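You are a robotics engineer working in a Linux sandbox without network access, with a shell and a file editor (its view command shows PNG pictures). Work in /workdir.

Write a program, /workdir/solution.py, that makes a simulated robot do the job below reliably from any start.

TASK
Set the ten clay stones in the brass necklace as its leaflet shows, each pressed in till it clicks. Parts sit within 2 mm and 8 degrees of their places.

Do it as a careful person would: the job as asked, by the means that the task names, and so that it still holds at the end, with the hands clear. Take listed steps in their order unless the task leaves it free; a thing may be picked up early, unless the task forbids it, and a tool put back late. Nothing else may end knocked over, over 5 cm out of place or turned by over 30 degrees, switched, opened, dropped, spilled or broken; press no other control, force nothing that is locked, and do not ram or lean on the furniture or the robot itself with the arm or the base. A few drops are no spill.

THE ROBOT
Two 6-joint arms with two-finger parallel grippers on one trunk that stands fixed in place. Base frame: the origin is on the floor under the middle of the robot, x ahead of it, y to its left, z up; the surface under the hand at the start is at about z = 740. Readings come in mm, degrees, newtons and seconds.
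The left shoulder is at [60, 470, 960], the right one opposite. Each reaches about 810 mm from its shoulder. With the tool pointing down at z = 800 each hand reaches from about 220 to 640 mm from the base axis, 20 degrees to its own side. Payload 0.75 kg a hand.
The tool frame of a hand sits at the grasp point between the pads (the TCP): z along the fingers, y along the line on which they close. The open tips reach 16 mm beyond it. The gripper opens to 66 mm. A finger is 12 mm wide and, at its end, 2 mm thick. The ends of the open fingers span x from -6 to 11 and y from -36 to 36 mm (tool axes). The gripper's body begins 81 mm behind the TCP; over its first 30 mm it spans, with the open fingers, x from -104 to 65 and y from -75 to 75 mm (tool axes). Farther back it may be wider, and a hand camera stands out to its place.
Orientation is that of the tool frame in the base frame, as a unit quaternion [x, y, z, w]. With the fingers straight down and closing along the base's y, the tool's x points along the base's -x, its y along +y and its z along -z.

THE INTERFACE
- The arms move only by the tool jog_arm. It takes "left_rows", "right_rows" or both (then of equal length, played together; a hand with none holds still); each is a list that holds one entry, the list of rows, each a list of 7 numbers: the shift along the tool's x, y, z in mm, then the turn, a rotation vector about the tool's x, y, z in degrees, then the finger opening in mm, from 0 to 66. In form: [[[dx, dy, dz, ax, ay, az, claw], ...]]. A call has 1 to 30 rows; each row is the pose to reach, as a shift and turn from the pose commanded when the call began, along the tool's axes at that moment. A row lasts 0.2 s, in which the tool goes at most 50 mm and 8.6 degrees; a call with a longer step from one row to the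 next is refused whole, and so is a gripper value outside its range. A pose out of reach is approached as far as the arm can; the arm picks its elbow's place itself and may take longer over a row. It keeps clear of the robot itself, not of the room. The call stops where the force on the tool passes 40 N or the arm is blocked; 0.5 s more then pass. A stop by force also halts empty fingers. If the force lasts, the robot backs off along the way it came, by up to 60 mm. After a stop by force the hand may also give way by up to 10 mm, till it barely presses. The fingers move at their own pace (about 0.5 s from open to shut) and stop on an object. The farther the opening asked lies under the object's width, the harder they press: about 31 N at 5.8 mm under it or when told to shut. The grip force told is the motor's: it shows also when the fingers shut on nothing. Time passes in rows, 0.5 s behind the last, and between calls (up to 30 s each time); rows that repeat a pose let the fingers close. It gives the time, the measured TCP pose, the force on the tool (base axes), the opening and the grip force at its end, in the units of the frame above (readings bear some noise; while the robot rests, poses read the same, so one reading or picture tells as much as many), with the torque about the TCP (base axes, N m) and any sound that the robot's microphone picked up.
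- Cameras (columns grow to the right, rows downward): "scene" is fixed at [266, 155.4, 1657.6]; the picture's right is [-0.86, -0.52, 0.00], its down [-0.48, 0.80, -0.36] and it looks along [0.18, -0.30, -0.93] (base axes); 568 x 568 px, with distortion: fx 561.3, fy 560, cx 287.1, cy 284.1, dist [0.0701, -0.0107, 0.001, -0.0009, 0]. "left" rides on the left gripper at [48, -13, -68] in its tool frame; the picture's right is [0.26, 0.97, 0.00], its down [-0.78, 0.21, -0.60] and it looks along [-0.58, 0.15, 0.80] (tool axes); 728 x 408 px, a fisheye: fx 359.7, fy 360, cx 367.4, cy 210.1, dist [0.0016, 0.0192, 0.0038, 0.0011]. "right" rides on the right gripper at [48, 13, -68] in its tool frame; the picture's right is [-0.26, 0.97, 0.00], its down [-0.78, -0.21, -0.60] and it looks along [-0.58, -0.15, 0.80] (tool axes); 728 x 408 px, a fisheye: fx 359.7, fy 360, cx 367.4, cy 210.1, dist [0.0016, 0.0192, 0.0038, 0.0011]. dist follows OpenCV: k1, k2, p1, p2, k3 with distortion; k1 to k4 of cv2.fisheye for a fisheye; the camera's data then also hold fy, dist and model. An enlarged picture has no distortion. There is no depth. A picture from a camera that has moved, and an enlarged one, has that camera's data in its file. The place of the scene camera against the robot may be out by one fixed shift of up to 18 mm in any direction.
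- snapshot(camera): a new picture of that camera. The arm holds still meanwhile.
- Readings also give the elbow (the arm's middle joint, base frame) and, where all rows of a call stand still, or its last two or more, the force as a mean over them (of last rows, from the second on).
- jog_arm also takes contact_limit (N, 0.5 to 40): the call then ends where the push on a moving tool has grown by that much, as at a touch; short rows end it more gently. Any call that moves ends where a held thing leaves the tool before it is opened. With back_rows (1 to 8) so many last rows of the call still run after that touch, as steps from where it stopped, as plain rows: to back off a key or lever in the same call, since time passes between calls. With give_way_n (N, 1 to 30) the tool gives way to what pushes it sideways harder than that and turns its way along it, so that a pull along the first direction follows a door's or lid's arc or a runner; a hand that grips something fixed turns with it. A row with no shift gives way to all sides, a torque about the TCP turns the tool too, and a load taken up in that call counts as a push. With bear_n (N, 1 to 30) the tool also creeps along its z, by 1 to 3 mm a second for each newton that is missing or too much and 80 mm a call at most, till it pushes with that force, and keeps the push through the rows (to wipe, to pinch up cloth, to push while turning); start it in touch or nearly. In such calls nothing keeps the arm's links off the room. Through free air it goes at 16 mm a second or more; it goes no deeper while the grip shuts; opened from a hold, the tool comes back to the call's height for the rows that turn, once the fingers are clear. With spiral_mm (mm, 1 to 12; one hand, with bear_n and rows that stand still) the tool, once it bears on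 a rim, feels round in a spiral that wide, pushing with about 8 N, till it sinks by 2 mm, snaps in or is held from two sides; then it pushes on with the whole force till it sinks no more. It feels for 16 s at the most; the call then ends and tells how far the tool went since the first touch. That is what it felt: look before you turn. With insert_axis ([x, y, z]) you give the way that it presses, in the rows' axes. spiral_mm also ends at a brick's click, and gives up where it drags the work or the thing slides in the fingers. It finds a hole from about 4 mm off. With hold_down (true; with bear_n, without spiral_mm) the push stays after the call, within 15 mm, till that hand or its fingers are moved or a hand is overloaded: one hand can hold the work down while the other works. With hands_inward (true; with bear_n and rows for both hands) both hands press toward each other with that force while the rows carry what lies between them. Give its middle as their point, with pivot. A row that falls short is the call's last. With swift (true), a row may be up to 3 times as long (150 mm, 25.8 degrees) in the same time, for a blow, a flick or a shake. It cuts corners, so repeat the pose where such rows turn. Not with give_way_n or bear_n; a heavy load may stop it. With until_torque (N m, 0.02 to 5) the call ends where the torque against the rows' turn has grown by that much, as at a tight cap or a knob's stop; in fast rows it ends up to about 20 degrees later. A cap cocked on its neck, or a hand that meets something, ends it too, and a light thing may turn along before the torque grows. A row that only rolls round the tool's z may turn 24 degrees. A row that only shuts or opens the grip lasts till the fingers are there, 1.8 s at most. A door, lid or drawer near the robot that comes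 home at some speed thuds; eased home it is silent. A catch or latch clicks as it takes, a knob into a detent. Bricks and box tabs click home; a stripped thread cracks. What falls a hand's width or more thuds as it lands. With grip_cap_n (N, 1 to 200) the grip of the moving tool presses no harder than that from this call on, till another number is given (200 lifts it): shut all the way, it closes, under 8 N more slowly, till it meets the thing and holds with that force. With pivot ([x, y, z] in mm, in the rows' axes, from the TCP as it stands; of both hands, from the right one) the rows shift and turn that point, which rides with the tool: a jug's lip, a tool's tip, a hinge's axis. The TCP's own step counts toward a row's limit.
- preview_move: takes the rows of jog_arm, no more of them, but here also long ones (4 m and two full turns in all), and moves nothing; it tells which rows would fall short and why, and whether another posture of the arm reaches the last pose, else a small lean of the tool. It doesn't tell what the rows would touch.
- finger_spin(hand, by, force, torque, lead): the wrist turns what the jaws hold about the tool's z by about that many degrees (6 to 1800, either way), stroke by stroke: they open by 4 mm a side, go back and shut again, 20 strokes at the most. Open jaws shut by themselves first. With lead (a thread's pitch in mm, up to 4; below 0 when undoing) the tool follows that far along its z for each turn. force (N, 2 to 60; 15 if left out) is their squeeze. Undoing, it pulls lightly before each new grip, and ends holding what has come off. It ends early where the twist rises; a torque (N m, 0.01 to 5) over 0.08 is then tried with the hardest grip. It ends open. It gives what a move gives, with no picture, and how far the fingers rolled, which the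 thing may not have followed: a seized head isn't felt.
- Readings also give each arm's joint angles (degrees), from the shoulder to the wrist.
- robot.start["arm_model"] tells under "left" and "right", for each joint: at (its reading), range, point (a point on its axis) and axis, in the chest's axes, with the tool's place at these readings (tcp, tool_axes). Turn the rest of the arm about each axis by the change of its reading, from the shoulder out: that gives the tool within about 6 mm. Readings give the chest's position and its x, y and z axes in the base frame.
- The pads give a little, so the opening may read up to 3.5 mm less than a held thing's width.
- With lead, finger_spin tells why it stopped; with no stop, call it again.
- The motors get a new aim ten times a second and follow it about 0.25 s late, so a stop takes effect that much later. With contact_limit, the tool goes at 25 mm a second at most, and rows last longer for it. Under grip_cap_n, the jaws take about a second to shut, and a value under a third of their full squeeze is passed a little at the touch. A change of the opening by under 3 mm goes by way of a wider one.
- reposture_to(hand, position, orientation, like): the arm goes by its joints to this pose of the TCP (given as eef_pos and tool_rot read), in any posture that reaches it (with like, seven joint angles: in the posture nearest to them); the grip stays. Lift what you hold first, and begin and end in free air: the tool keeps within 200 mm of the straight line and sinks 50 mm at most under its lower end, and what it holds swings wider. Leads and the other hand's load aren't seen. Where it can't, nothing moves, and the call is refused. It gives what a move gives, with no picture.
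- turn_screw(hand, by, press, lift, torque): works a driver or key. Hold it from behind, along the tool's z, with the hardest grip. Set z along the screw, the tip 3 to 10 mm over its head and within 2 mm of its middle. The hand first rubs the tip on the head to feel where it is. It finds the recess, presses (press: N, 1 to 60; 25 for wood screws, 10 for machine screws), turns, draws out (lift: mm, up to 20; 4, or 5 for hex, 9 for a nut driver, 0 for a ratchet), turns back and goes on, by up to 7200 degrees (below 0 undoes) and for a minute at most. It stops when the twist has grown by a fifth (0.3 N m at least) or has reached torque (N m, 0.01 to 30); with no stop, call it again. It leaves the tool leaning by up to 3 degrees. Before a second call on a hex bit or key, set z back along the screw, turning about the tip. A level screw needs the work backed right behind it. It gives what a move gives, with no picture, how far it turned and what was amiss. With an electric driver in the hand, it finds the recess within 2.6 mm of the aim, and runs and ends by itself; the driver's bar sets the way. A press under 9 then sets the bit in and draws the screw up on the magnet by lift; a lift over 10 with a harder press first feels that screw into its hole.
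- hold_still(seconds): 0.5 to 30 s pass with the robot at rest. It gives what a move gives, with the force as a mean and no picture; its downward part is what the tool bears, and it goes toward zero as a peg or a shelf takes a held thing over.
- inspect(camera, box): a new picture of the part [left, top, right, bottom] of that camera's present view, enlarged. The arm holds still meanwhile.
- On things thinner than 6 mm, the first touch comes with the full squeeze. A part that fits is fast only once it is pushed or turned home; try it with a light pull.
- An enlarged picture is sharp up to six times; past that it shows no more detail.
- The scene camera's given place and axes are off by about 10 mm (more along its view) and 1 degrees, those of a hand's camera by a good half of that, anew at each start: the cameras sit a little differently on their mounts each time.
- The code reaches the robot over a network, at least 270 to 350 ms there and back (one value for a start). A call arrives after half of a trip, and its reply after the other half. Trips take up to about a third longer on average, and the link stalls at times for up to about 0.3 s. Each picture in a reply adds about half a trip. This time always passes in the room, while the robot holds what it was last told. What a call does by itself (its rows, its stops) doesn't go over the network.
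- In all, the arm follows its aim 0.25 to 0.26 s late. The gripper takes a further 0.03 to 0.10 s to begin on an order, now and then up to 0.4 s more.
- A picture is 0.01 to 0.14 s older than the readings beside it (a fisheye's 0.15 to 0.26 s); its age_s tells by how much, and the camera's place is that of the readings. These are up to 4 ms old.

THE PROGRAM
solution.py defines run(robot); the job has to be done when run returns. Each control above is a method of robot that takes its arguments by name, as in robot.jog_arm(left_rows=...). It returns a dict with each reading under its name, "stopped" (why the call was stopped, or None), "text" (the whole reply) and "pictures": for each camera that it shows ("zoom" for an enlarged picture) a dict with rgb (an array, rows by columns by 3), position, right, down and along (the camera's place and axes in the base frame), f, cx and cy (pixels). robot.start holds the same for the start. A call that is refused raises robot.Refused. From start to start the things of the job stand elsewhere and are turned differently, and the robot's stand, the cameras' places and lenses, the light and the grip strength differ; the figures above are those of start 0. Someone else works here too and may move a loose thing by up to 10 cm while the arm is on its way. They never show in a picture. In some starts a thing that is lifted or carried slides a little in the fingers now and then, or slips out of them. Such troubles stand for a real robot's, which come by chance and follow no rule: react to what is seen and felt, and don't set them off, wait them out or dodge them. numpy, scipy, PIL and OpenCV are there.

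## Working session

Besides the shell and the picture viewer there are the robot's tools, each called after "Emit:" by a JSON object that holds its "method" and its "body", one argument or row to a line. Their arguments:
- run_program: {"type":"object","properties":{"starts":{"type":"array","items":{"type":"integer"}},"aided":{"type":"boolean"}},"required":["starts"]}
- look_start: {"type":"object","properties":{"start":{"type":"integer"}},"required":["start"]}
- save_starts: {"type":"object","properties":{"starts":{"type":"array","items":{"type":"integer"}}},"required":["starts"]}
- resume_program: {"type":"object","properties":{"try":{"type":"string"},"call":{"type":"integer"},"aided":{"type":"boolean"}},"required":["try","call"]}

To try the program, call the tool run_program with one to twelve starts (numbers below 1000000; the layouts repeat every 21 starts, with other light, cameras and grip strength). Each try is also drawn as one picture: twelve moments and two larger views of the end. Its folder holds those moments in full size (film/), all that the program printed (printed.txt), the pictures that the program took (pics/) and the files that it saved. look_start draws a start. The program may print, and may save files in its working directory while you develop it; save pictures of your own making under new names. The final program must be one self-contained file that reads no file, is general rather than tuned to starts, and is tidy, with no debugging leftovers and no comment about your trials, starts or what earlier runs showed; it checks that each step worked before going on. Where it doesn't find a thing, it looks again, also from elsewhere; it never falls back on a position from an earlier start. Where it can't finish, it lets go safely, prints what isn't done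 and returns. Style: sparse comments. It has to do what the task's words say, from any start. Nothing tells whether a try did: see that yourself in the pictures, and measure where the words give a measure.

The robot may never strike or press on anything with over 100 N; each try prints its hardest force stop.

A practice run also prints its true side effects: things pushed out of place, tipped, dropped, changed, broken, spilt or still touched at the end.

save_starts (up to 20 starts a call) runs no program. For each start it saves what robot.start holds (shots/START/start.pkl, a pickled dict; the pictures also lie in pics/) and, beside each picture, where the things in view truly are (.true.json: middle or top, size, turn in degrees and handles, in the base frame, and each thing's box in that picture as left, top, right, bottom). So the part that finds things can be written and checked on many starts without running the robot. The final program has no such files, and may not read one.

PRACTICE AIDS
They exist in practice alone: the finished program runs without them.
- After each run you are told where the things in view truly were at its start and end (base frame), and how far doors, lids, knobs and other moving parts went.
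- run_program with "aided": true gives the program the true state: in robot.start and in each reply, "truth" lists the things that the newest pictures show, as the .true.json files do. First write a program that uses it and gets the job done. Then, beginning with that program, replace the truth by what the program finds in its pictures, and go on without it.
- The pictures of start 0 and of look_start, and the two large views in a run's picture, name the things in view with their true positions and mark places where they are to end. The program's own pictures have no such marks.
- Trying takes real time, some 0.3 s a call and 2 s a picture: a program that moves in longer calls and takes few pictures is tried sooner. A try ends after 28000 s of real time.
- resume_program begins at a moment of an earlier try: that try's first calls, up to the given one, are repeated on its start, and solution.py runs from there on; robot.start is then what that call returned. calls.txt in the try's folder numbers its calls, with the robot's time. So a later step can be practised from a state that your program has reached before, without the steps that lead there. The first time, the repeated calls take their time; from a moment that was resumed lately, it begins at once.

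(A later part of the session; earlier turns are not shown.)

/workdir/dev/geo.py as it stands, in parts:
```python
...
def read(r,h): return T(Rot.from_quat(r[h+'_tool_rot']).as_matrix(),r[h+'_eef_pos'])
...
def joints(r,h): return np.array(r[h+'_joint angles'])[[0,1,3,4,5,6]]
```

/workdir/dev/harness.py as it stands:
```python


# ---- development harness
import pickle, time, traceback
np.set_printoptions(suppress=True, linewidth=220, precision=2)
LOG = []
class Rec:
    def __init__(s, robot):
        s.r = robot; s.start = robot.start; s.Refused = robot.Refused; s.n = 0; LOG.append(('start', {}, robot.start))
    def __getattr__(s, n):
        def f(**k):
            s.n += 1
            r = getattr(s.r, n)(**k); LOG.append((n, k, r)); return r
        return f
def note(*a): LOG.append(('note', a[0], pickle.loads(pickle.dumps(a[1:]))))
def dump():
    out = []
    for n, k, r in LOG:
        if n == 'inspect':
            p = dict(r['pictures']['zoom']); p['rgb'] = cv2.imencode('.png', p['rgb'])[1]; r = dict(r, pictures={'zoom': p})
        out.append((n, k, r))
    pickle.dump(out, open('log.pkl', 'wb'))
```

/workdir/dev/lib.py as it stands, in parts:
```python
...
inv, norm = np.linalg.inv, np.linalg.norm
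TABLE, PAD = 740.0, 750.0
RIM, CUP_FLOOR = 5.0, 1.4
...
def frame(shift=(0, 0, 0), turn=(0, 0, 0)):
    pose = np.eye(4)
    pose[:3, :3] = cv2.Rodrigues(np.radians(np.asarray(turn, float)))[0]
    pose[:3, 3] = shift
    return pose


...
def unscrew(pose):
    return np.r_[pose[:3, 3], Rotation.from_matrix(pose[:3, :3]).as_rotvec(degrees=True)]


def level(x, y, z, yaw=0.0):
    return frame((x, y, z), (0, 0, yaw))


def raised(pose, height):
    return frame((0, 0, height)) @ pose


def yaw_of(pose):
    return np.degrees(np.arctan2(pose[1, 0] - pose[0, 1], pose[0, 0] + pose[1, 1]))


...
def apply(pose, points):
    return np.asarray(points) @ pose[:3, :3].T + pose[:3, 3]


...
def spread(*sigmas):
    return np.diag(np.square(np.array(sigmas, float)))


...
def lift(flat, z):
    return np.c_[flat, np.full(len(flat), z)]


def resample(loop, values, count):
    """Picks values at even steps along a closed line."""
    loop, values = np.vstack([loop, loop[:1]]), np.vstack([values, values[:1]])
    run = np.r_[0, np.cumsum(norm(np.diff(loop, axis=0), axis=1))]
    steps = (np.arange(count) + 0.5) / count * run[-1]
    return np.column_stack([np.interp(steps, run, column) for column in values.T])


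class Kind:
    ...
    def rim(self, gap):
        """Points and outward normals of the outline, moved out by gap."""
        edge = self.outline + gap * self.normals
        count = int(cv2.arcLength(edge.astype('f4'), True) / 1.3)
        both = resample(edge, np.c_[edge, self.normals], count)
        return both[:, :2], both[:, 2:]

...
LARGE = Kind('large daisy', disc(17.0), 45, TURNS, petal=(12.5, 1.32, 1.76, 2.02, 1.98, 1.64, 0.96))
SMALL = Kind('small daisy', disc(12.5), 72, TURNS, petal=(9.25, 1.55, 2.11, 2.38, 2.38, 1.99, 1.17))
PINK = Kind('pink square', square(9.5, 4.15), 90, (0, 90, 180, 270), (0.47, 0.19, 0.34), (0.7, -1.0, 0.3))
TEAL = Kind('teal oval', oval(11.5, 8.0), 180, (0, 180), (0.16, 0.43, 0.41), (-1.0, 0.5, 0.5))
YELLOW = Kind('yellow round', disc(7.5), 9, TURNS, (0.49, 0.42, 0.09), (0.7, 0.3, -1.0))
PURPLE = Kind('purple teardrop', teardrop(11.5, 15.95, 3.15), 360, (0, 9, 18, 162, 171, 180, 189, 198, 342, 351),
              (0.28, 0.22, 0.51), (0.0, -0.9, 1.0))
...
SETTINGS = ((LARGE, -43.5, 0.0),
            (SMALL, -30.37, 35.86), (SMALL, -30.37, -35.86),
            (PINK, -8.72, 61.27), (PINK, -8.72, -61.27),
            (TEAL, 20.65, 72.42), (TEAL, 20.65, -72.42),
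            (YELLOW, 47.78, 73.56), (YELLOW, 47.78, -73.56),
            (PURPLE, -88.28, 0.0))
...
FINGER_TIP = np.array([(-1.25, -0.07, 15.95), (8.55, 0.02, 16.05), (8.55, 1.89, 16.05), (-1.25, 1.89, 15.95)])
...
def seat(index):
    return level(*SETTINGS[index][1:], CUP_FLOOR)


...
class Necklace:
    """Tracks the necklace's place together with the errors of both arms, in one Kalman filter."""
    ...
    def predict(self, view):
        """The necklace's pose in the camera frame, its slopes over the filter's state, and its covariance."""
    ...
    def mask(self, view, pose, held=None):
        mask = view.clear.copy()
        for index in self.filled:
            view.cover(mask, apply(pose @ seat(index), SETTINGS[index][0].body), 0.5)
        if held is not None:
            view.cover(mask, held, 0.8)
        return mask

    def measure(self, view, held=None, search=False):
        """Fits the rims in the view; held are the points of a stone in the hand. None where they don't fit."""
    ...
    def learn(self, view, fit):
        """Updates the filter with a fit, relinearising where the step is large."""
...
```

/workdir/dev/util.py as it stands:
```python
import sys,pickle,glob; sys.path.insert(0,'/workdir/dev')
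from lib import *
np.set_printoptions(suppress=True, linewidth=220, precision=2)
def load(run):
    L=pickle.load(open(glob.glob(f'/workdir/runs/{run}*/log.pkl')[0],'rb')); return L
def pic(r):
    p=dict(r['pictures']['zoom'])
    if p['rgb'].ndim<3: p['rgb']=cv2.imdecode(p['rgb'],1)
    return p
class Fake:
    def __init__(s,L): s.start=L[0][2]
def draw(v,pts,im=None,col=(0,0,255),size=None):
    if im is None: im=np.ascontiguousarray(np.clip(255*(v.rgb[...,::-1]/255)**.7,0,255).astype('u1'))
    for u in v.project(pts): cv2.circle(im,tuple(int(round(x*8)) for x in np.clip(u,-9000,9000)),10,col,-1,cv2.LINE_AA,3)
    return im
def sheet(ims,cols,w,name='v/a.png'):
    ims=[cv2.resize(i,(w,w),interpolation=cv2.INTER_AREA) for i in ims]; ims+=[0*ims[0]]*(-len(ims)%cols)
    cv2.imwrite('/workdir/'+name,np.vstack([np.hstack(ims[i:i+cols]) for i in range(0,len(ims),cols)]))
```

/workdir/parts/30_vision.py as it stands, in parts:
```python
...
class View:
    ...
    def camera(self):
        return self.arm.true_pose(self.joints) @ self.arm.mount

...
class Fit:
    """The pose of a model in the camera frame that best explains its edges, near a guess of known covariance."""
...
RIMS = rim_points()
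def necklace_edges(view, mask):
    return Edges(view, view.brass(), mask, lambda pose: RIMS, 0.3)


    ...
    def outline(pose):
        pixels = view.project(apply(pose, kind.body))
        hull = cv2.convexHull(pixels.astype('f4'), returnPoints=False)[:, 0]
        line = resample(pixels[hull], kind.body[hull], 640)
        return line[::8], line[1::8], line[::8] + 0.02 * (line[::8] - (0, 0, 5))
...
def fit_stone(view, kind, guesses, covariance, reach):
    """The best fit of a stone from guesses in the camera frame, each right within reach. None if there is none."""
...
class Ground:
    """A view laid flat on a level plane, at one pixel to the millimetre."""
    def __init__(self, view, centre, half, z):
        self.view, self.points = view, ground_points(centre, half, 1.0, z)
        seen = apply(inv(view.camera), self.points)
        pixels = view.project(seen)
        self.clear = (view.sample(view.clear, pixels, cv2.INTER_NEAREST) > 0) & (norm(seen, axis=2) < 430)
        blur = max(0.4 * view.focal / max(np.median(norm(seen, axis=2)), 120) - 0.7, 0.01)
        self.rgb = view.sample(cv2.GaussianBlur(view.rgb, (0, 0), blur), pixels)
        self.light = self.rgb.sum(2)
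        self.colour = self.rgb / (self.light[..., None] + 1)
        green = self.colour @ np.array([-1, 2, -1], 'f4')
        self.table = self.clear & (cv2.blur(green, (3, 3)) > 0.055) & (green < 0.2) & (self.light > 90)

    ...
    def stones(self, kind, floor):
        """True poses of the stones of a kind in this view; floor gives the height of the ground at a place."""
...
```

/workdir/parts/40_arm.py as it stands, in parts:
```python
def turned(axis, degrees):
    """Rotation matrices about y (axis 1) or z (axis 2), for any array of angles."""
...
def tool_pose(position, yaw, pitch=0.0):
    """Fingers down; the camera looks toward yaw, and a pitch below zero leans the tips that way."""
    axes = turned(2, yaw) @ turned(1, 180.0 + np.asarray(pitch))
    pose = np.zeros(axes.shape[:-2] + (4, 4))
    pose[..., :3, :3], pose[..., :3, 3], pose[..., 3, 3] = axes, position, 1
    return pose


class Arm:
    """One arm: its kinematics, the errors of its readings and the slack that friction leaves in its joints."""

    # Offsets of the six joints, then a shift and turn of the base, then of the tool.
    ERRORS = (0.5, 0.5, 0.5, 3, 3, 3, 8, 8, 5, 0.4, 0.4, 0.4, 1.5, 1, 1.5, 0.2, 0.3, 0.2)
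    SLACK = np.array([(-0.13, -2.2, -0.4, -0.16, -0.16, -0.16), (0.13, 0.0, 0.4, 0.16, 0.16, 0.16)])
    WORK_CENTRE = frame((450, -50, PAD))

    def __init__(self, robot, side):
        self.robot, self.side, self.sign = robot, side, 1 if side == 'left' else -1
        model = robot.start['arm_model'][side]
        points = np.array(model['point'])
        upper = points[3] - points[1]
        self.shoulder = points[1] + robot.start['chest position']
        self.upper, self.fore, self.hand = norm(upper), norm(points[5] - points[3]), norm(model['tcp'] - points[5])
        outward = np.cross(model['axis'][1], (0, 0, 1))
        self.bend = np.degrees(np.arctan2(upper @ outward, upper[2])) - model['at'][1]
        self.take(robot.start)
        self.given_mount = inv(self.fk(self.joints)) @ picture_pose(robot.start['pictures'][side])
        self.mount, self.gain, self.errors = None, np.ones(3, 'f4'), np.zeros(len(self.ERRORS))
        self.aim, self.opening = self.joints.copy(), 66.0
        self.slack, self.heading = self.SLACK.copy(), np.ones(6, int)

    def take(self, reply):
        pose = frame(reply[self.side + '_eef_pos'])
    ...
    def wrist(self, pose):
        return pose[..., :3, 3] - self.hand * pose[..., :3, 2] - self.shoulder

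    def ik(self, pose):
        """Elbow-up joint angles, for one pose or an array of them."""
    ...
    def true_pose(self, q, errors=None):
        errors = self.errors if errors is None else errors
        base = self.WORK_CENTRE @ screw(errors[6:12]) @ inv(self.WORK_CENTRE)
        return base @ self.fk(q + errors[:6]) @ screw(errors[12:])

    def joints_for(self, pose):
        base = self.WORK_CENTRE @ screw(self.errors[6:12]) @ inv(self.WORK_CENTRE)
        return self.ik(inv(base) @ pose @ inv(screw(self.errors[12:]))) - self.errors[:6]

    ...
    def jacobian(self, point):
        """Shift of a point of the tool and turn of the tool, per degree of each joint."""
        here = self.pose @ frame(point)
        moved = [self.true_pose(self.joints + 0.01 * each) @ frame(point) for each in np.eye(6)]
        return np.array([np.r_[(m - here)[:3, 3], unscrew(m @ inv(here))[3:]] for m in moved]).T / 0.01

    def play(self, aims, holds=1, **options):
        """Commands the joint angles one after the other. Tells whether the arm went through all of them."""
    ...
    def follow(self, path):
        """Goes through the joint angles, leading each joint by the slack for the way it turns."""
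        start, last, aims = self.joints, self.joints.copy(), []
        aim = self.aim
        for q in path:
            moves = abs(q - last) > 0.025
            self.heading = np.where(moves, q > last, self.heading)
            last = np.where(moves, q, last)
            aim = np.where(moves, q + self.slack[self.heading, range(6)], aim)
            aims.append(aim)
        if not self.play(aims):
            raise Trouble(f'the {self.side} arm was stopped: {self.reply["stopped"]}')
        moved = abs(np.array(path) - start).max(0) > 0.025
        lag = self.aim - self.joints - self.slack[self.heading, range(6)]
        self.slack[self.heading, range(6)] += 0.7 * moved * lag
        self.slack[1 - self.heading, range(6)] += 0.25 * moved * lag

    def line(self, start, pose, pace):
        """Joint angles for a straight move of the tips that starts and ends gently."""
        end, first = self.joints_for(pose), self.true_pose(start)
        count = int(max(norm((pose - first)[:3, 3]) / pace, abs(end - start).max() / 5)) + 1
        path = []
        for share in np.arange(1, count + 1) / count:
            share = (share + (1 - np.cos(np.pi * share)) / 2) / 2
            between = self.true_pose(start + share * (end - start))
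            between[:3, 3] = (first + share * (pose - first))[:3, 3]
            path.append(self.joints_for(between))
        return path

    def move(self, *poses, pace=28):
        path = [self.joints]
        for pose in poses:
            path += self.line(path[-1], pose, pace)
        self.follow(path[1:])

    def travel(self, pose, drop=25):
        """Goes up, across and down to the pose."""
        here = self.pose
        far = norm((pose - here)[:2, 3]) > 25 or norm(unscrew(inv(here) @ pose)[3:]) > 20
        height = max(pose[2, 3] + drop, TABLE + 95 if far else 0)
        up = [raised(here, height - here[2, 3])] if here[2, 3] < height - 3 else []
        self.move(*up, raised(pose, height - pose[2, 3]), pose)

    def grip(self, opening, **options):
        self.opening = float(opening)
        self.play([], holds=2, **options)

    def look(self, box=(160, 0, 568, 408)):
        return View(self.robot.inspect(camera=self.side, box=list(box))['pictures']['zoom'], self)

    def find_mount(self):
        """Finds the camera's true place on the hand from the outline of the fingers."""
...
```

View /workdir/v/a.png

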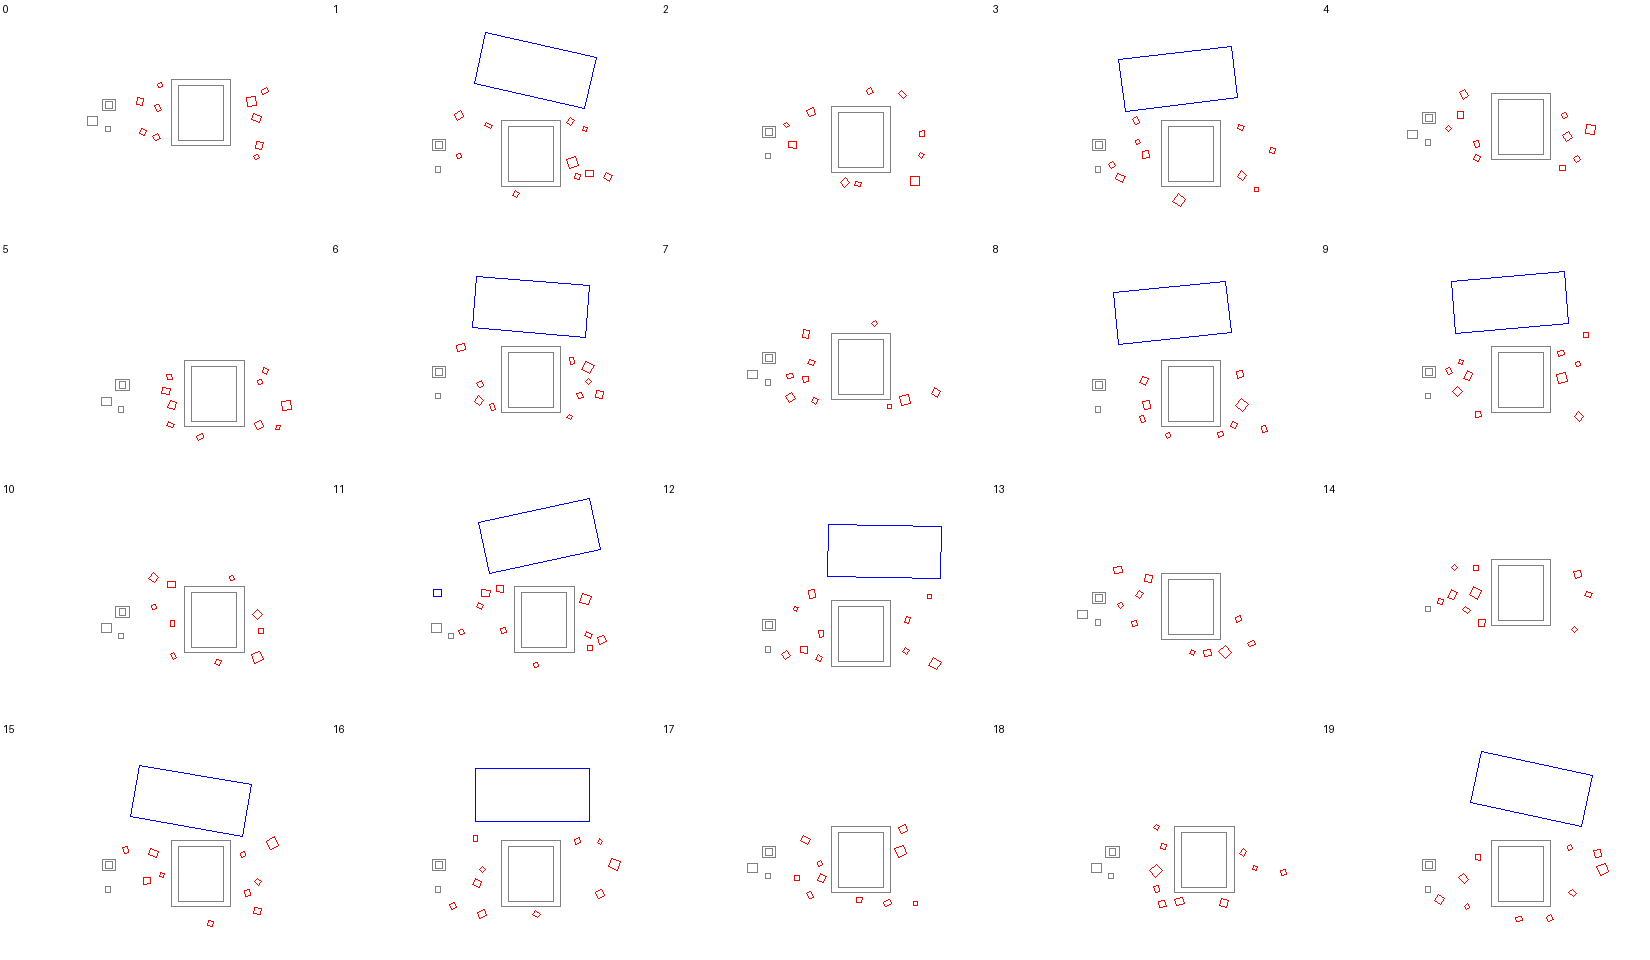

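```bash
cd /workdir; python3 - <<'E'
s=open('parts/30_vision.py').read()
s=s.replace("& (green < 0.2) & (self.light > 90)","& (self.colour[..., 2] > 0.25) & (self.light > 90)")
open('parts/30_vision.py','w').write(s)
s=open('parts/40_arm.py').read()
s=s.replace('''class Arm:
''','''HAND_BODY = np.array([(x, side * y, z) for side in (1, -1) for x, y, z in
                      ((-113, 25, -115), (-103, 25, -92), (-80, 25, -135), (25, 75, -81), (-25, 75, -81), (65, 20, -72))])
TRUNK_X, TRUNK_TOP, LEAFLET_LEAN = 195.0, 875.0, 0.52


def body_points(pose):
    return np.einsum('...ij,kj->...ki', pose[..., :3, :3], HAND_BODY) + pose[..., None, :3, 3]


def forward_reach(pose):
    """How far ahead the foot of the leaning leaflet must be for the hand to stay off it."""
    body = body_points(pose)
    aside = abs(body[..., 1] - pose[..., None, 1, 3])
    return (body[..., 0] - LEAFLET_LEAN * (body[..., 2] - TABLE) + 0.23 * aside).max(-1)


def trunk_overlap(pose):
    body = body_points(pose)
    return np.clip(np.minimum(TRUNK_X - body[..., 0], TRUNK_TOP - body[..., 2]).max(-1), 0, None)


class Arm:
''')
s=s.replace('''    WORK_CENTRE =''','''    STIFFNESS = np.array([3.3, 4.0, 3.9, 0.3, 2.5, 0.3])  # N m per degree
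    WORK_CENTRE =''')
s=s.replace("""        self.slack, self.heading = self.SLACK.copy(), np.ones(6, int)
""","""        self.slack, self.heading = self.SLACK.copy(), np.ones(6, int)
        self.fence = 510.0
""")
a=s.index("        moved = abs(np.array(path)"); b=s.index("    def line(")
s=s[:a]+'''        moved = abs(np.array(path) - start).max(0) > 0.025
        lag = moved * (self.aim - self.joints - self.slack[self.heading, range(6)])
        note('follow', self.side, start, np.array(path), self.aim, self.joints, self.heading, self.slack)  #dev
        edge = self.slack[self.heading, range(6)] + 0.8 * lag
        usual = np.ptp(self.SLACK, axis=0)
        width = np.clip(np.ptp(self.slack, axis=0) + 0.25 * lag * (2 * self.heading - 1), 0.6 * usual, 1.8 * usual)
        self.slack = np.array([edge - self.heading * width, edge + (1 - self.heading) * width])

    def nudge(self, now, goal, point):
        """A small, exact move of a point of the tool, by as few of the heavy joints as will do."""
        miss = np.r_[apply(goal, point) - apply(now, point), unscrew(goal @ inv(now))[3:]]
        weights = np.array([1, 1, 0.7, 0.6, 0.6, 0.5])
        slopes, miss = self.jacobian(point) * weights[:, None], miss * weights
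        choices = []
        for heavy in np.ndindex(2, 2, 2):
            used = slopes * np.r_[heavy, 1, 1, 1]
            step = np.linalg.solve(used.T @ used + 0.01 * np.eye(6), used.T @ miss)
            cost = norm(used @ step - miss) ** 2 + np.dot(heavy, (0.5, 0.2 if step[1] > 0 else 6, 0.6))
            choices.append((cost, step))
        self.follow([self.joints + min(choices, key=lambda choice: choice[0])[1]])

    def leaning(self, force, point):
        """How far the joints must be led to press straight down at a point of the tool."""
        return -np.degrees(self.jacobian(point)[2]) / 1000 * force / self.STIFFNESS

'''+s[b:]
a=s.index("    def line("); b=s.index("    def move(")
s=s[:a]+'''    def line(self, start, pose, pace):
        """Joint angles for a straight move of the tips that keeps the hand off the leaflet and the trunk."""
        end, first = self.joints_for(pose), self.true_pose(start)
        count = int(max(norm((pose - first)[:3, 3]) / pace, abs(end - start).max() / 5)) + 1
        fences = [max(self.fence, forward_reach(each)) for each in (first, pose)]
        path = []
        for share in np.arange(1, count) / count:
            share = (share + (1 - np.cos(np.pi * share)) / 2) / 2
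            between = self.true_pose(start + share * (end - start))
            between[:3, 3] = (first + share * (pose - first))[:3, 3]
            between[0, 3] -= max(forward_reach(between) - np.interp(share, (0, 1), fences), 0)
            between[[0, 2], 3] += trunk_overlap(between)
            path.append(self.joints_for(between))
        return path + [end]

'''+s[b:]
a=s.index("    def travel("); b=s.index("    def grip(")
s=s[:a]+'''    def travel(self, pose, height=TABLE + 85):
        """Goes up to the given height, across, and down to the pose."""
        here = self.pose
        height = max(height, pose[2, 3] + 14)
        up = [raised(here, height - here[2, 3])] if here[2, 3] < height - 8 else []
        self.move(*up, raised(pose, height - pose[2, 3]), pose)

'''+s[b:]
s=s.replace("        self.play([], holds=2, **options)","        self.play([], holds=1, **options)")
open('parts/40_arm.py','w').write(s)
E
cat > parts/60_plan.py <<'E'
PITCHES = np.arange(-36, 37, 4)
YAWS = np.arange(0, 360, 9)
GRIP_HEIGHT = 4.6
BLOCKED, REGRASP = 100.0, 12.0


def grasp_pose(place, yaw, pitch):
    """Tool pose that holds a stone standing at the place, with the fingertips clear of a setting's rim."""
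    pose = tool_pose((0, 0, 0), yaw, pitch)
    near, far = FINGER_TIP[1, 0], FINGER_TIP[0, 0]
    along = (near + far) / 2 - 4.3 * np.clip(np.asarray(pitch) / 15, -1, 1)
    slope = pose[..., 2, 0]
    pose[..., :3, 3] = place - pose[..., :3, 0] * along[..., None] - pose[..., :3, 2] * 16
    pose[..., 2, 3] += GRIP_HEIGHT - np.minimum((near - along) * slope, (far - along) * slope)
    return pose


def strain(arm, poses, fence):
    """How awkward tool poses are for an arm."""
    def over(value, limit, scale):
        return (np.maximum(value - limit, 0) / scale) ** 2
    reach, q = norm(arm.wrist(poses), axis=-1), arm.ik(poses)
    blocked = (reach > 601) | (q[..., 4] < 18) | (q[..., 4] > 120) | (abs(q[..., 5]) > 162) | (abs(q[..., 3]) > 100)
    return (BLOCKED * blocked + over(reach, 565, 14) + over(45, q[..., 4], 9) + (q[..., 5] / 150) ** 2
            + over(forward_reach(poses), fence, 4) + over(trunk_overlap(poses), 0, 3)
            + over(TABLE + 55, body_points(poses)[..., 2].min(-1), 10))


def finger_room(kind, place, yaws, obstacles):
    """Free width beside the stone for the fingers, at each yaw of the hand."""
    offsets = np.vstack([obstacles, [(1e3, 1e3)]]) - place[:2]
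    offsets = np.einsum('nij,ki->nkj', turned(2, yaws)[:, :2, :2], offsets)
    return np.where(abs(offsets[..., 0]) < 12, abs(offsets[..., 1]), 1e3).min(1) - kind.width(0) / 2


class Stop:
    """A place where a stone is picked up or put down, with the cost of each arm, yaw and pitch there."""

    def __init__(self, arms, kind, pose, obstacles, setting=None):
        self.pose, self.setting = pose, setting
        yaws = yaw_of(pose) + YAWS
        poses = grasp_pose(pose[:3, 3], yaws[:, None] + 0 * PITCHES, 0 * yaws[:, None] + PITCHES)
        self.room = finger_room(kind, pose[:3, 3], yaws, obstacles)
        cramped = (np.maximum(15 - self.room, 0) / 3.5) ** 2 + 2 * np.maximum(7 - self.room, 0) ** 2
        self.costs = np.array([strain(arm, poses, max(arm.fence, pose[0, 3] + 20)) for arm in arms]) + cramped[:, None]


class Hop:
    """One carry: an arm grips a stone at an angle and pitch, and puts it down at a stop with a given turn."""

    def __init__(self, cost, arm, grip, pitch, stop, turn):
        self.cost, self.arm, self.grip, self.pitch, self.stop, self.turn = cost, arm, grip, pitch, stop, turn

    def grasp(self, stone_pose):
        return grasp_pose(stone_pose[:3, 3], yaw_of(stone_pose) + self.grip, self.pitch)


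def plan(arms, kind, start, goal, rests):
    """The first hop of the cheapest way from the start to the goal, by way of two rests at most."""
    count = len(YAWS)
    grips = kind.grips // 9

    def hops(source, source_turns, target, remaining):
        turns = np.flatnonzero(np.isfinite(remaining))
        pick = source.costs[:, (np.array(source_turns)[:, None] + grips) % count] + (PITCHES / 16) ** 2
        put = target.costs[:, (turns[:, None] + grips) % count] + remaining[turns, None, None]
        return pick[:, :, None] + put[:, None], turns

    ends = [(goal, np.where(YAWS % kind.period == 0, 0, np.inf))]
    for _ in range(3):
        options = []
        for stop, remaining in ends:
            costs, turns = hops(start, [0], stop, remaining)
            arm, _, turn, grip, pitch = np.unravel_index(np.argmin(costs), costs.shape)
            options.append(Hop(costs.min(), arms[arm], kind.grips[grip], PITCHES[pitch], stop, YAWS[turns[turn]]))
        best = min(options, key=lambda hop: hop.cost)
        if best.cost < REGRASP * (1.5 if len(ends) == 1 else 3):
            break
        ends = ends[:1] + [(rest, REGRASP + np.min([hops(rest, range(count), *end)[0].min((0, 2, 3, 4)) for end in ends], 0))
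                           for rest in rests]
    return best


E
cat > dev/e2.py <<'E'
def run(robot):
    try: main(Rec(robot))
    finally: dump()
def sound(a): return [l for l in a.reply['text'].split('\n') if not l.startswith(('left','right','chest','time'))]
def main(robot):
    arms=[Arm(robot,s) for s in ('left','right')]; nk=Necklace(arms); L,a=arms
    L.travel(tool_pose((300,400,930),-20))
    a.travel(tool_pose((370,a.sign*290-65,880),-10*a.sign)); print(a.find_mount())
    for i,(back,z,dy,pt) in enumerate(((130,930,0,-5),(70,850,-40,-10),(70,850,50,-5))):
        az=np.degrees(np.arctan2(*(nk.place[:2]-a.shoulder[:2])[::-1]))+dy
        p=np.r_[nk.place[:2]-back*np.array([np.cos(np.radians(az)),np.sin(np.radians(az))]),z]
        a.travel(tool_pose(p,az,pt)); v=a.look(); f=nk.measure(v,search=True); nk.learn(v,f); print(f.matched,f.share,nk.place)
    for x in arms: x.fence=nk.place[0]+132
    for kind,xy,index in ((LARGE,(483,-299),0),(PINK,(373,-249),4),(TEAL,(341,-194),6)):
        a.opening=62.; a.travel(raised(grasp_pose(np.r_[xy,740],30,0),35)); v=a.look()
        st=Ground(v,xy,60,746).stones(kind,lambda p:TABLE)[0]; print('stone',unscrew(st))
        none=np.zeros((0,2)); hop=plan([a],kind,Stop([a],kind,st,none),Stop([a],kind,nk.pose@seat(index),none),[])
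        print('hop',hop.cost,hop.grip,hop.pitch,hop.turn)
        a.opening=kind.width(0)+18; a.travel(raised(hop.grasp(st),7),height=0); box=(225,30,505,310)
        for k in range(3):
            v=a.look(box); f=fit_stone(v,kind,[inv(v.camera)@st],spread(3,3,1.5,.3,.3,3),3); st=v.camera@f.pose; now=a.true_pose(v.joints); G=hop.grasp(st)
            e=(now-G)[:3,3]; print(robot.n,'pick',f.matched,round(f.share,2),unscrew(st),'err',e,unscrew(now@inv(G))[3:])
            if abs(e[2])<.7 and norm(e[:2])<1.2: break
            a.nudge(now,G,(4,0,16))
        held=inv(a.mount)@inv(now)@st
        a.grip(0); print('width',a.width,a.reply['right_grip_force'],sound(a))
        a.move(raised(a.pose,25)); v=a.look(box); f=fit_stone(v,kind,[held],spread(2,2,1.5,3,3,5),3); print('held',f.matched,f.share,f.change,a.width,unscrew(inv(frame(turn=(0,180,0)))@a.mount@f.pose)); held=f.pose
        goal=lambda z: nk.pose@level(*SETTINGS[index][1:],z,hop.turn)@inv(a.mount@held)
        a.travel(goal(17),height=810)
        def see(learn):
            nonlocal held
            v=a.look((200,0,528,328)); f=fit_stone(v,kind,[held],spread(1,1,1,2,2,2),1.5)
            ch=f.change if f else None
            if f: held=f.pose
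            pose,_,cov=nk.predict(v); n=Fit([necklace_edges(v,nk.mask(v,pose,apply(held,kind.body)))],pose,cov+spread(2,2,.5,.1,.1,1),(12,8,5,3,2))
            if learn: nk.learn(v,n)
            rel=inv(n.pose@level(*SETTINGS[index][1:],0,hop.turn))@held
            print(robot.n,'rel',unscrew(rel),'neck',n.matched,round(n.share,2),n.change,'stone',f and f.matched,ch,'F',a.reply['right_wrist_force'],sound(a))
            return v,rel
        def toward(v,rel,z):
            now=a.true_pose(v.joints); inhand=a.mount@held
            a.nudge(now,now@inhand@inv(rel)@frame((0,0,z))@inv(inhand),inhand[:3,3])
        v,rel=see(True)
        for z in (9,6.5,6.5):
            toward(v,rel,min(z,rel[2,3])); v,rel=see(True)
            if z<7 and norm(rel[:2,3])<.4: break
        print('CALL before descent',robot.n)
        for z in (4,2):
            toward(v,rel,z); v,rel=see(False)
        aim=a.aim.copy(); q0=a.joints.copy(); lead=a.leaning(1,(a.mount@held)[:3,3]); print('lead',lead*20)
        for F in (4,8,13,19,26):
            ok=a.play([aim+lead*F]); print('F',F,end=' '); v,rel=see(False)
            if not ok or 'click' in a.reply['text']: break
        a.play([aim+a.joints-q0]); v,rel=see(False)
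        a.grip(kind.width(0)+6); v,rel=see(False); a.move(raised(a.pose,22)); nk.filled[index]=1
        v=a.look(); n=nk.measure(v); f=fit_stone(v,kind,[n.pose@level(*SETTINGS[index][1:],CUP_FLOOR,hop.turn)],spread(1,1,1.5,2,2,3),2); print('after',n.change,f and unscrew(inv(n.pose@level(*SETTINGS[index][1:],0,hop.turn))@f.pose))
E
cat > build.sh <<'E'
#!/bin/bash
# build.sh [extra files...]; with no extra files the dev lines are stripped
cd /workdir
if [ $# -eq 0 ]; then cat parts/*.py | grep -v '#dev$' > solution.py; else cat parts/*.py "$@" > solution.py; fi
(cat parts/*.py; echo 'def note(*a): pass'; echo 'def say(*a): pass') > dev/lib.py; python3 -m py_compile solution.py
E
./build.sh dev/harness.py dev/e2.py; cat > dev/t17.py <<'E'
from util import *
import json,time
ALL=json.load(open('all.json')); L=load('009'); arms=[Arm(Fake(L),s) for s in('left','right')]
KN={'large':LARGE,'small':SMALL,'squar':PINK,'oval ':TEAL,'round':YELLOW,'purpl':PURPLE}
for i,T in ALL.items():
    N=level(*[t for t in T if t['name']=='setting pad'][0]['centre'][:2],PAD); st=[(KN[t['name'][:5]],level(*t['centre'][:2],TABLE,t['yaw']+90)) for t in T if 'stone' in t['name']]
    for a in arms: a.fence=N[0,3]+132
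    out=[]; t=time.time(); placed=[]
    for idx,(k,x,y) in enumerate(SETTINGS):
        c=[s for s in st if s[0] is k]
        if not c: continue
        s=max(c,key=lambda s:s[1][1,3]); st=[z for z in st if z is not s]; pose=s[1]
        ob=np.vstack([apply(p,lift(kk.outline[::10],0))[:,:2] for kk,p in st+placed]+[np.zeros((0,2))])
        pad=apply(N,lift(resample(np.array([(122,110),(-122,110),(-122,-110),(122,-110.)]),np.array([(122,110),(-122,110),(-122,-110),(122,-110.)]),200),0))[:,:2]
        goal=Stop(arms,k,N@seat(idx),ob,idx); rests=[Stop(arms,k,N@level(*p,0),np.vstack([ob,apply(N,RIMS[0])[:,:2]])) for p in((-88,66),(-88,-66),(30,0))]; o=''
        for n in range(4):
            h=plan(arms,k,Stop(arms,k,pose,np.vstack([ob,pad]) if n==0 else ob),goal,rests); o+=f'{h.arm.side[0]}{h.pitch}'+(f'({h.cost:.0f})' if n==0 else '')
            if h.stop is goal: break
            pose=h.stop.pose@level(0,0,0,h.turn); o+='>'
        out.append(k.name[0]+':'+o); placed.append((k,N@seat(idx)))
    print(i,N[:2,3],round(time.time()-t,1),' '.join(out))
E
cd dev; python3 t17.py
```

```text
0 [545. -40.] 0.3 l:r-16(1) s:l-28(4) s:r-12(1) p:l28(7) p:l-8(14)>r-20 t:l-32(8) t:r-20(7) y:l-32(8) y:r-20(3) p:r-8(0)
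1 [395. -40.] 0.3 l:r4(0) s:l0(1) s:r12(1) p:l12(1) p:r8(0) t:l0(0) t:r0(1) y:l-4(1) y:r0(0) p:r-8(2)
2 [445. -40.] 0.3 l:r8(0) s:l-8(0) s:r0(0) p:r-32(7) p:r0(0) t:l-12(1) t:r-16(1) y:l-16(1) y:r4(0) p:l-8(1)
3 [395. -40.] 0.3 l:l-12(1) s:l0(0) s:r8(0) p:l4(0) p:r4(0) t:l0(1) t:r0(0) y:l-4(0) y:r12(1) p:l8(1)
4 [495. -40.] 0.3 l:r-4(0) s:l-16(2) s:r0(0) p:l20(2) p:r0(1) t:l24(3) t:r4(1) y:l-24(3) y:r-12(1) p:l-24(3)
5 [395. -90.] 0.3 l:r8(0) s:l-12(1) s:r8(1) p:l-12(1) p:r0(0) t:r-8(0) t:r36(44) y:r-8(1) y:r12(1) p:l-20(2)
6 [445. -40.] 0.3 l:r0(0) s:l-8(1) s:r4(0) p:l-8(0) p:r4(0) t:l-12(1) t:r0(0) y:r-28(4) y:r0(0) p:l4(6)
7 [495. -40.] 0.3 l:r-8(1) s:l16(2) s:r4(0) p:l20(2) p:r-28(5) t:l24(3) t:l0(13)>r-12 y:r-36(12) y:r-12(1) p:l-20(15)>r-12
8 [395. -40.] 0.3 l:r4(0) s:l0(0) s:r0(0) p:r12(2) p:r8(0) t:l0(0) t:r12(1) y:l-12(1) p:l0(0)
9 [445. -40.] 0.3 l:r0(0) s:l-8(1) s:r8(0) p:l-8(1) p:r-12(1) t:l-12(1) t:r0(0) y:l-16(1) y:r0(0) p:l8(1)
10 [445. -90.] 0.3 l:r8(0) s:l-20(2) s:r0(0) p:r-4(1) p:r4(0) t:l-28(5) t:r-8(0) y:l-24(3) y:r-16(2) p:l24(24)>r0
11 [445. -90.] 0.3 l:r0(0) s:l-20(2) s:r8(0) p:l-20(2) p:r8(0) t:l24(5) t:r4(0) y:l24(3) y:r0(0) p:l-16(12)
12 [395. -40.] 0.3 l:r12(1) s:l8(1) s:l-16(2) p:l0(0) p:r4(0) t:l0(0) t:r0(0) y:l-4(0) y:r4(1) p:l8(1)
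13 [495. -40.] 0.3 l:r-8(1) s:l-24(3) s:r0(0) p:l20(2) p:r0(0) t:l-20(5) t:r-8(1) y:l-24(3) y:r-12(1) p:l20(8)
14 [545. -40.] 0.3 l:l-28(5) s:l-28(4) s:r-12(1) p:l28(7) p:l-32(20)>r-20 t:l-32(9) t:r-20(2) y:l-32(7) y:r-20(3) p:l-20(8)
15 [395. -40.] 0.3 l:r4(1) s:l0(0) s:r12(1) p:r-20(2) p:r4(0) t:l-4(0) t:r4(0) y:l-4(0) y:r0(0) p:l0(0)
16 [395. -40.] 0.3 l:r4(0) s:l0(0) s:r8(0) p:l12(1) p:r8(1) t:l-12(1) t:r24(4) y:l-4(0) y:r4(1) p:l24(5)
17 [445. -40.] 0.3 l:r0(0) s:l-8(1) s:r4(1) p:l8(1) p:r0(0) t:l12(1) t:r4(0) y:l-16(1) y:r8(1) p:l-8(1)
18 [445. -90.] 0.3 l:l-24(3) s:r-4(0) s:r4(0) p:l-20(2) p:r8(0) t:r-24(3) t:r0(0) y:l-24(3) y:r4(0) p:r0(0)
19 [395. -40.] 0.3 l:r4(0) s:l8(1) s:r0(0) p:l0(0) p:r24(2) t:l0(124) t:r8(0) y:l8(1) y:r0(0) p:l0(0)
```

Emit:
{"method": "run_program", "body": {
  "starts": [4]
}}

```text
start 4: the program ran to its end; ended at 164 s after 131 calls; force stops 0; side effects: none; picture: runs/010_start4/film.png
truly, at the start (base frame, mm): large daisy stone middle [483.0, -299.0, 745.0], turned -4.0 degrees; small daisy stone middle [536.0, 183.0, 745.0], turned 90.0 degrees; small daisy stone middle [457.0, -213.0, 745.0], turned -56.0 degrees; square pink stone middle [377.0, 122.0, 745.0], turned 161.0 degrees; square pink stone middle [373.0, -249.0, 745.0], turned 128.0 degrees; oval teal stone middle [428.0, 123.0, 745.0], turned 104.0 degrees; oval teal stone middle [341.0, -194.0, 745.0], turned 179.0 degrees; round yellow stone middle [488.0, 227.0, 745.0], turned -136.0 degrees; round yellow stone middle [535.0, -202.0, 745.0], turned -65.0 degrees; purple teardrop stone middle [614.0, 170.0, 745.0], turned -54.0 degrees; brass necklace middle [494.0, -40.0, 753.0], turned -90.0 degrees; setting pad middle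 [495.0, -40.0, 745.0], turned -90.0 degrees; brass piston middle [435.0, 305.0, 748.0], turned -90.0 degrees; die disc middle [525.0, 300.0, 757.0], turned -90.0 degrees; die rest middle [525.0, 300.0, 747.0], turned -90.0 degrees; extruder nozzle middle [465.0, 360.0, 749.0], turned -90.0 degrees
truly, at the end (base frame, mm): large daisy stone middle [449.0, -39.0, 757.0], turned -1.0 degrees; small daisy stone middle [536.0, 183.0, 745.0], turned 90.0 degrees; small daisy stone middle [457.0, -213.0, 745.0], turned -56.0 degrees; square pink stone middle [377.0, 122.0, 745.0], turned 161.0 degrees; square pink stone middle [483.0, -101.0, 757.0], turned 89.0 degrees; oval teal stone middle [428.0, 123.0, 745.0], turned 104.0 degrees; oval teal stone middle [512.0, -112.0, 757.0], turned -92.0 degrees; round yellow stone middle [488.0, 227.0, 745.0], turned -136.0 degrees; round yellow stone middle [535.0, -202.0, 745.0], turned -65.0 degrees; purple teardrop stone middle [614.0, 170.0, 745.0], turned -54.0 degrees; brass necklace middle [493.0, -40.0, 753.0], turned -91.0 degrees; setting pad middle [495.0, -40.0, 745.0], turned -90.0 degrees; brass piston middle [435.0, 305.0, 748.0], turned -90.0 degrees; extruder nozzle middle [465.0, 360.0, 749.0], turned -90.0 degrees; necklace leaflet middle [804.0, -56.0, 873.0], turned -91.0 degrees; die disc middle [525.0, 300.0, 757.0], turned -90.0 degrees
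1] [-0.24  0.11 -0.1 ]
97 pick 69 0.86 [ 336.66 -185.28  740.78    0.      0.02   90.17] err [-1.31 -0.96 -1.44] [-0.45  0.28  0.11]
99 pick 67 0.84 [ 336.73 -185.04  740.62   -0.      0.02   90.15] err [-0.03  0.37 -0.63] [-0.4   0.21  0.16]
width 14.4 32.8 []
held 35 0.9459459459459459 [ 0.02 -0.09 -0.24  0.03  0.32  0.79] 14.4 [ -2.39  -0.18 -20.5   -0.2   -4.06   0.62]
105 rel [ 0.1   2.26  9.93  0.96 -0.68 -0.38] neck 77 0.94 [-1.63  0.5  -0.33 -0.03 -0.04 -0.23] stone 37 [-0.04  0.03  0.27  0.35 -0.23 -0.79] F [-1.1, -0.5, 3.3] []
107 rel [ 1.36  1.09  6.67  0.57 -1.11  0.16] neck 81 0.99 [-0.24  0.2  -0.3  -0.03 -0.03 -0.21] stone 37 [ 0.    0.07  0.04 -0.04 -0.12  0.17] F [0.4, 0.5, 2.4] []
109 rel [-0.3  -0.57  5.77 -0.02 -1.05  0.7 ] neck 75 0.88 [-0.3   0.03 -0.37 -0.01  0.01 -0.58] stone 37 [ 0.    0.    0.03 -0.2  -0.11  0.41] F [-2.5, -1.7, 1.7] []
111 rel [ 0.55  0.41  5.57  0.34 -1.61  0.24] neck 74 0.88 [-0.79 -0.23 -0.18 -0.03 -0.02 -0.89] stone 37 [ 0.03  0.01 -0.02  0.07 -0.11 -0.1 ] F [-11.9, -11.0, 1.2] []
CALL before descent 111
113 rel [ 0.37  0.19  4.82  0.06 -1.56  0.5 ] neck 71 0.85 [-0.09 -0.3  -0.18 -0.02 -0.02 -0.85] stone 37 [ 0.02 -0.   -0.01 -0.25 -0.03  0.3 ] F [-3.8, -2.7, 3.1] []
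115 rel [ 0.39 -0.12  2.4   0.05 -1.58  0.21] neck 36 0.43 [ 0.42 -0.36  0.42 -0.01 -0.05 -1.  ] stone None None F [-14.6, -11.1, 5.5] ['heard: snap']
lead [-0.02  2.89  1.5   0.63  0.09 -0.  ]
F 4 117 rel [-0.01  0.18  2.92 -0.09 -1.32 -0.1 ] neck 69 0.83 [ 0.15 -0.17 -0.1  -0.02 -0.   -0.8 ] stone None None F [-3.0, -2.2, 11.2] []
F 8 119 rel [ 0.01  0.18  2.89 -0.15 -1.51 -0.21] neck 70 0.84 [-0.02 -0.16 -0.1  -0.02  0.   -0.8 ] stone None None F [-10.9, -10.6, 13.2] []
F 13 121 rel [ 0.01  0.17  2.87 -0.13 -1.48 -0.2 ] neck 69 0.83 [ 0.11 -0.2  -0.19 -0.01  0.02 -0.8 ] stone None None F [-5.0, -5.6, 19.1] []
F 19 123 rel [ 0.04  0.05  1.92 -0.33 -1.38 -0.48] neck 67 0.8 [ 0.17 -0.29 -0.11 -0.    0.04 -0.82] stone None None F [3.1, 0.2, 22.2] []
F 26 125 rel [ 0.06  0.06  1.83 -0.35 -1.4  -0.46] neck 66 0.79 [ 0.23 -0.41 -0.19  0.01  0.03 -0.87] stone None None F [16.9, 12.6, 30.4] []
127 rel [-0.21 -0.13  1.98 -0.45 -1.27 -0.88] neck 69 0.86 [-0.06  0.05  0.02 -0.01  0.01 -0.82] stone None None F [-3.7, -2.7, 9.0] ['heard: pop']
129 rel [-0.72 -0.53  0.37 -0.64 -1.13 -0.86] neck 90 0.87 [-0.28 -0.03 -0.07 -0.02 -0.04 -0.8 ] stone None None F [3.9, 3.3, 2.5] []
after [-0.63  0.05  0.15  0.04 -0.01 -0.41] [ 1.67 -0.67 -0.14  1.39 -0.01  1.57]
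```

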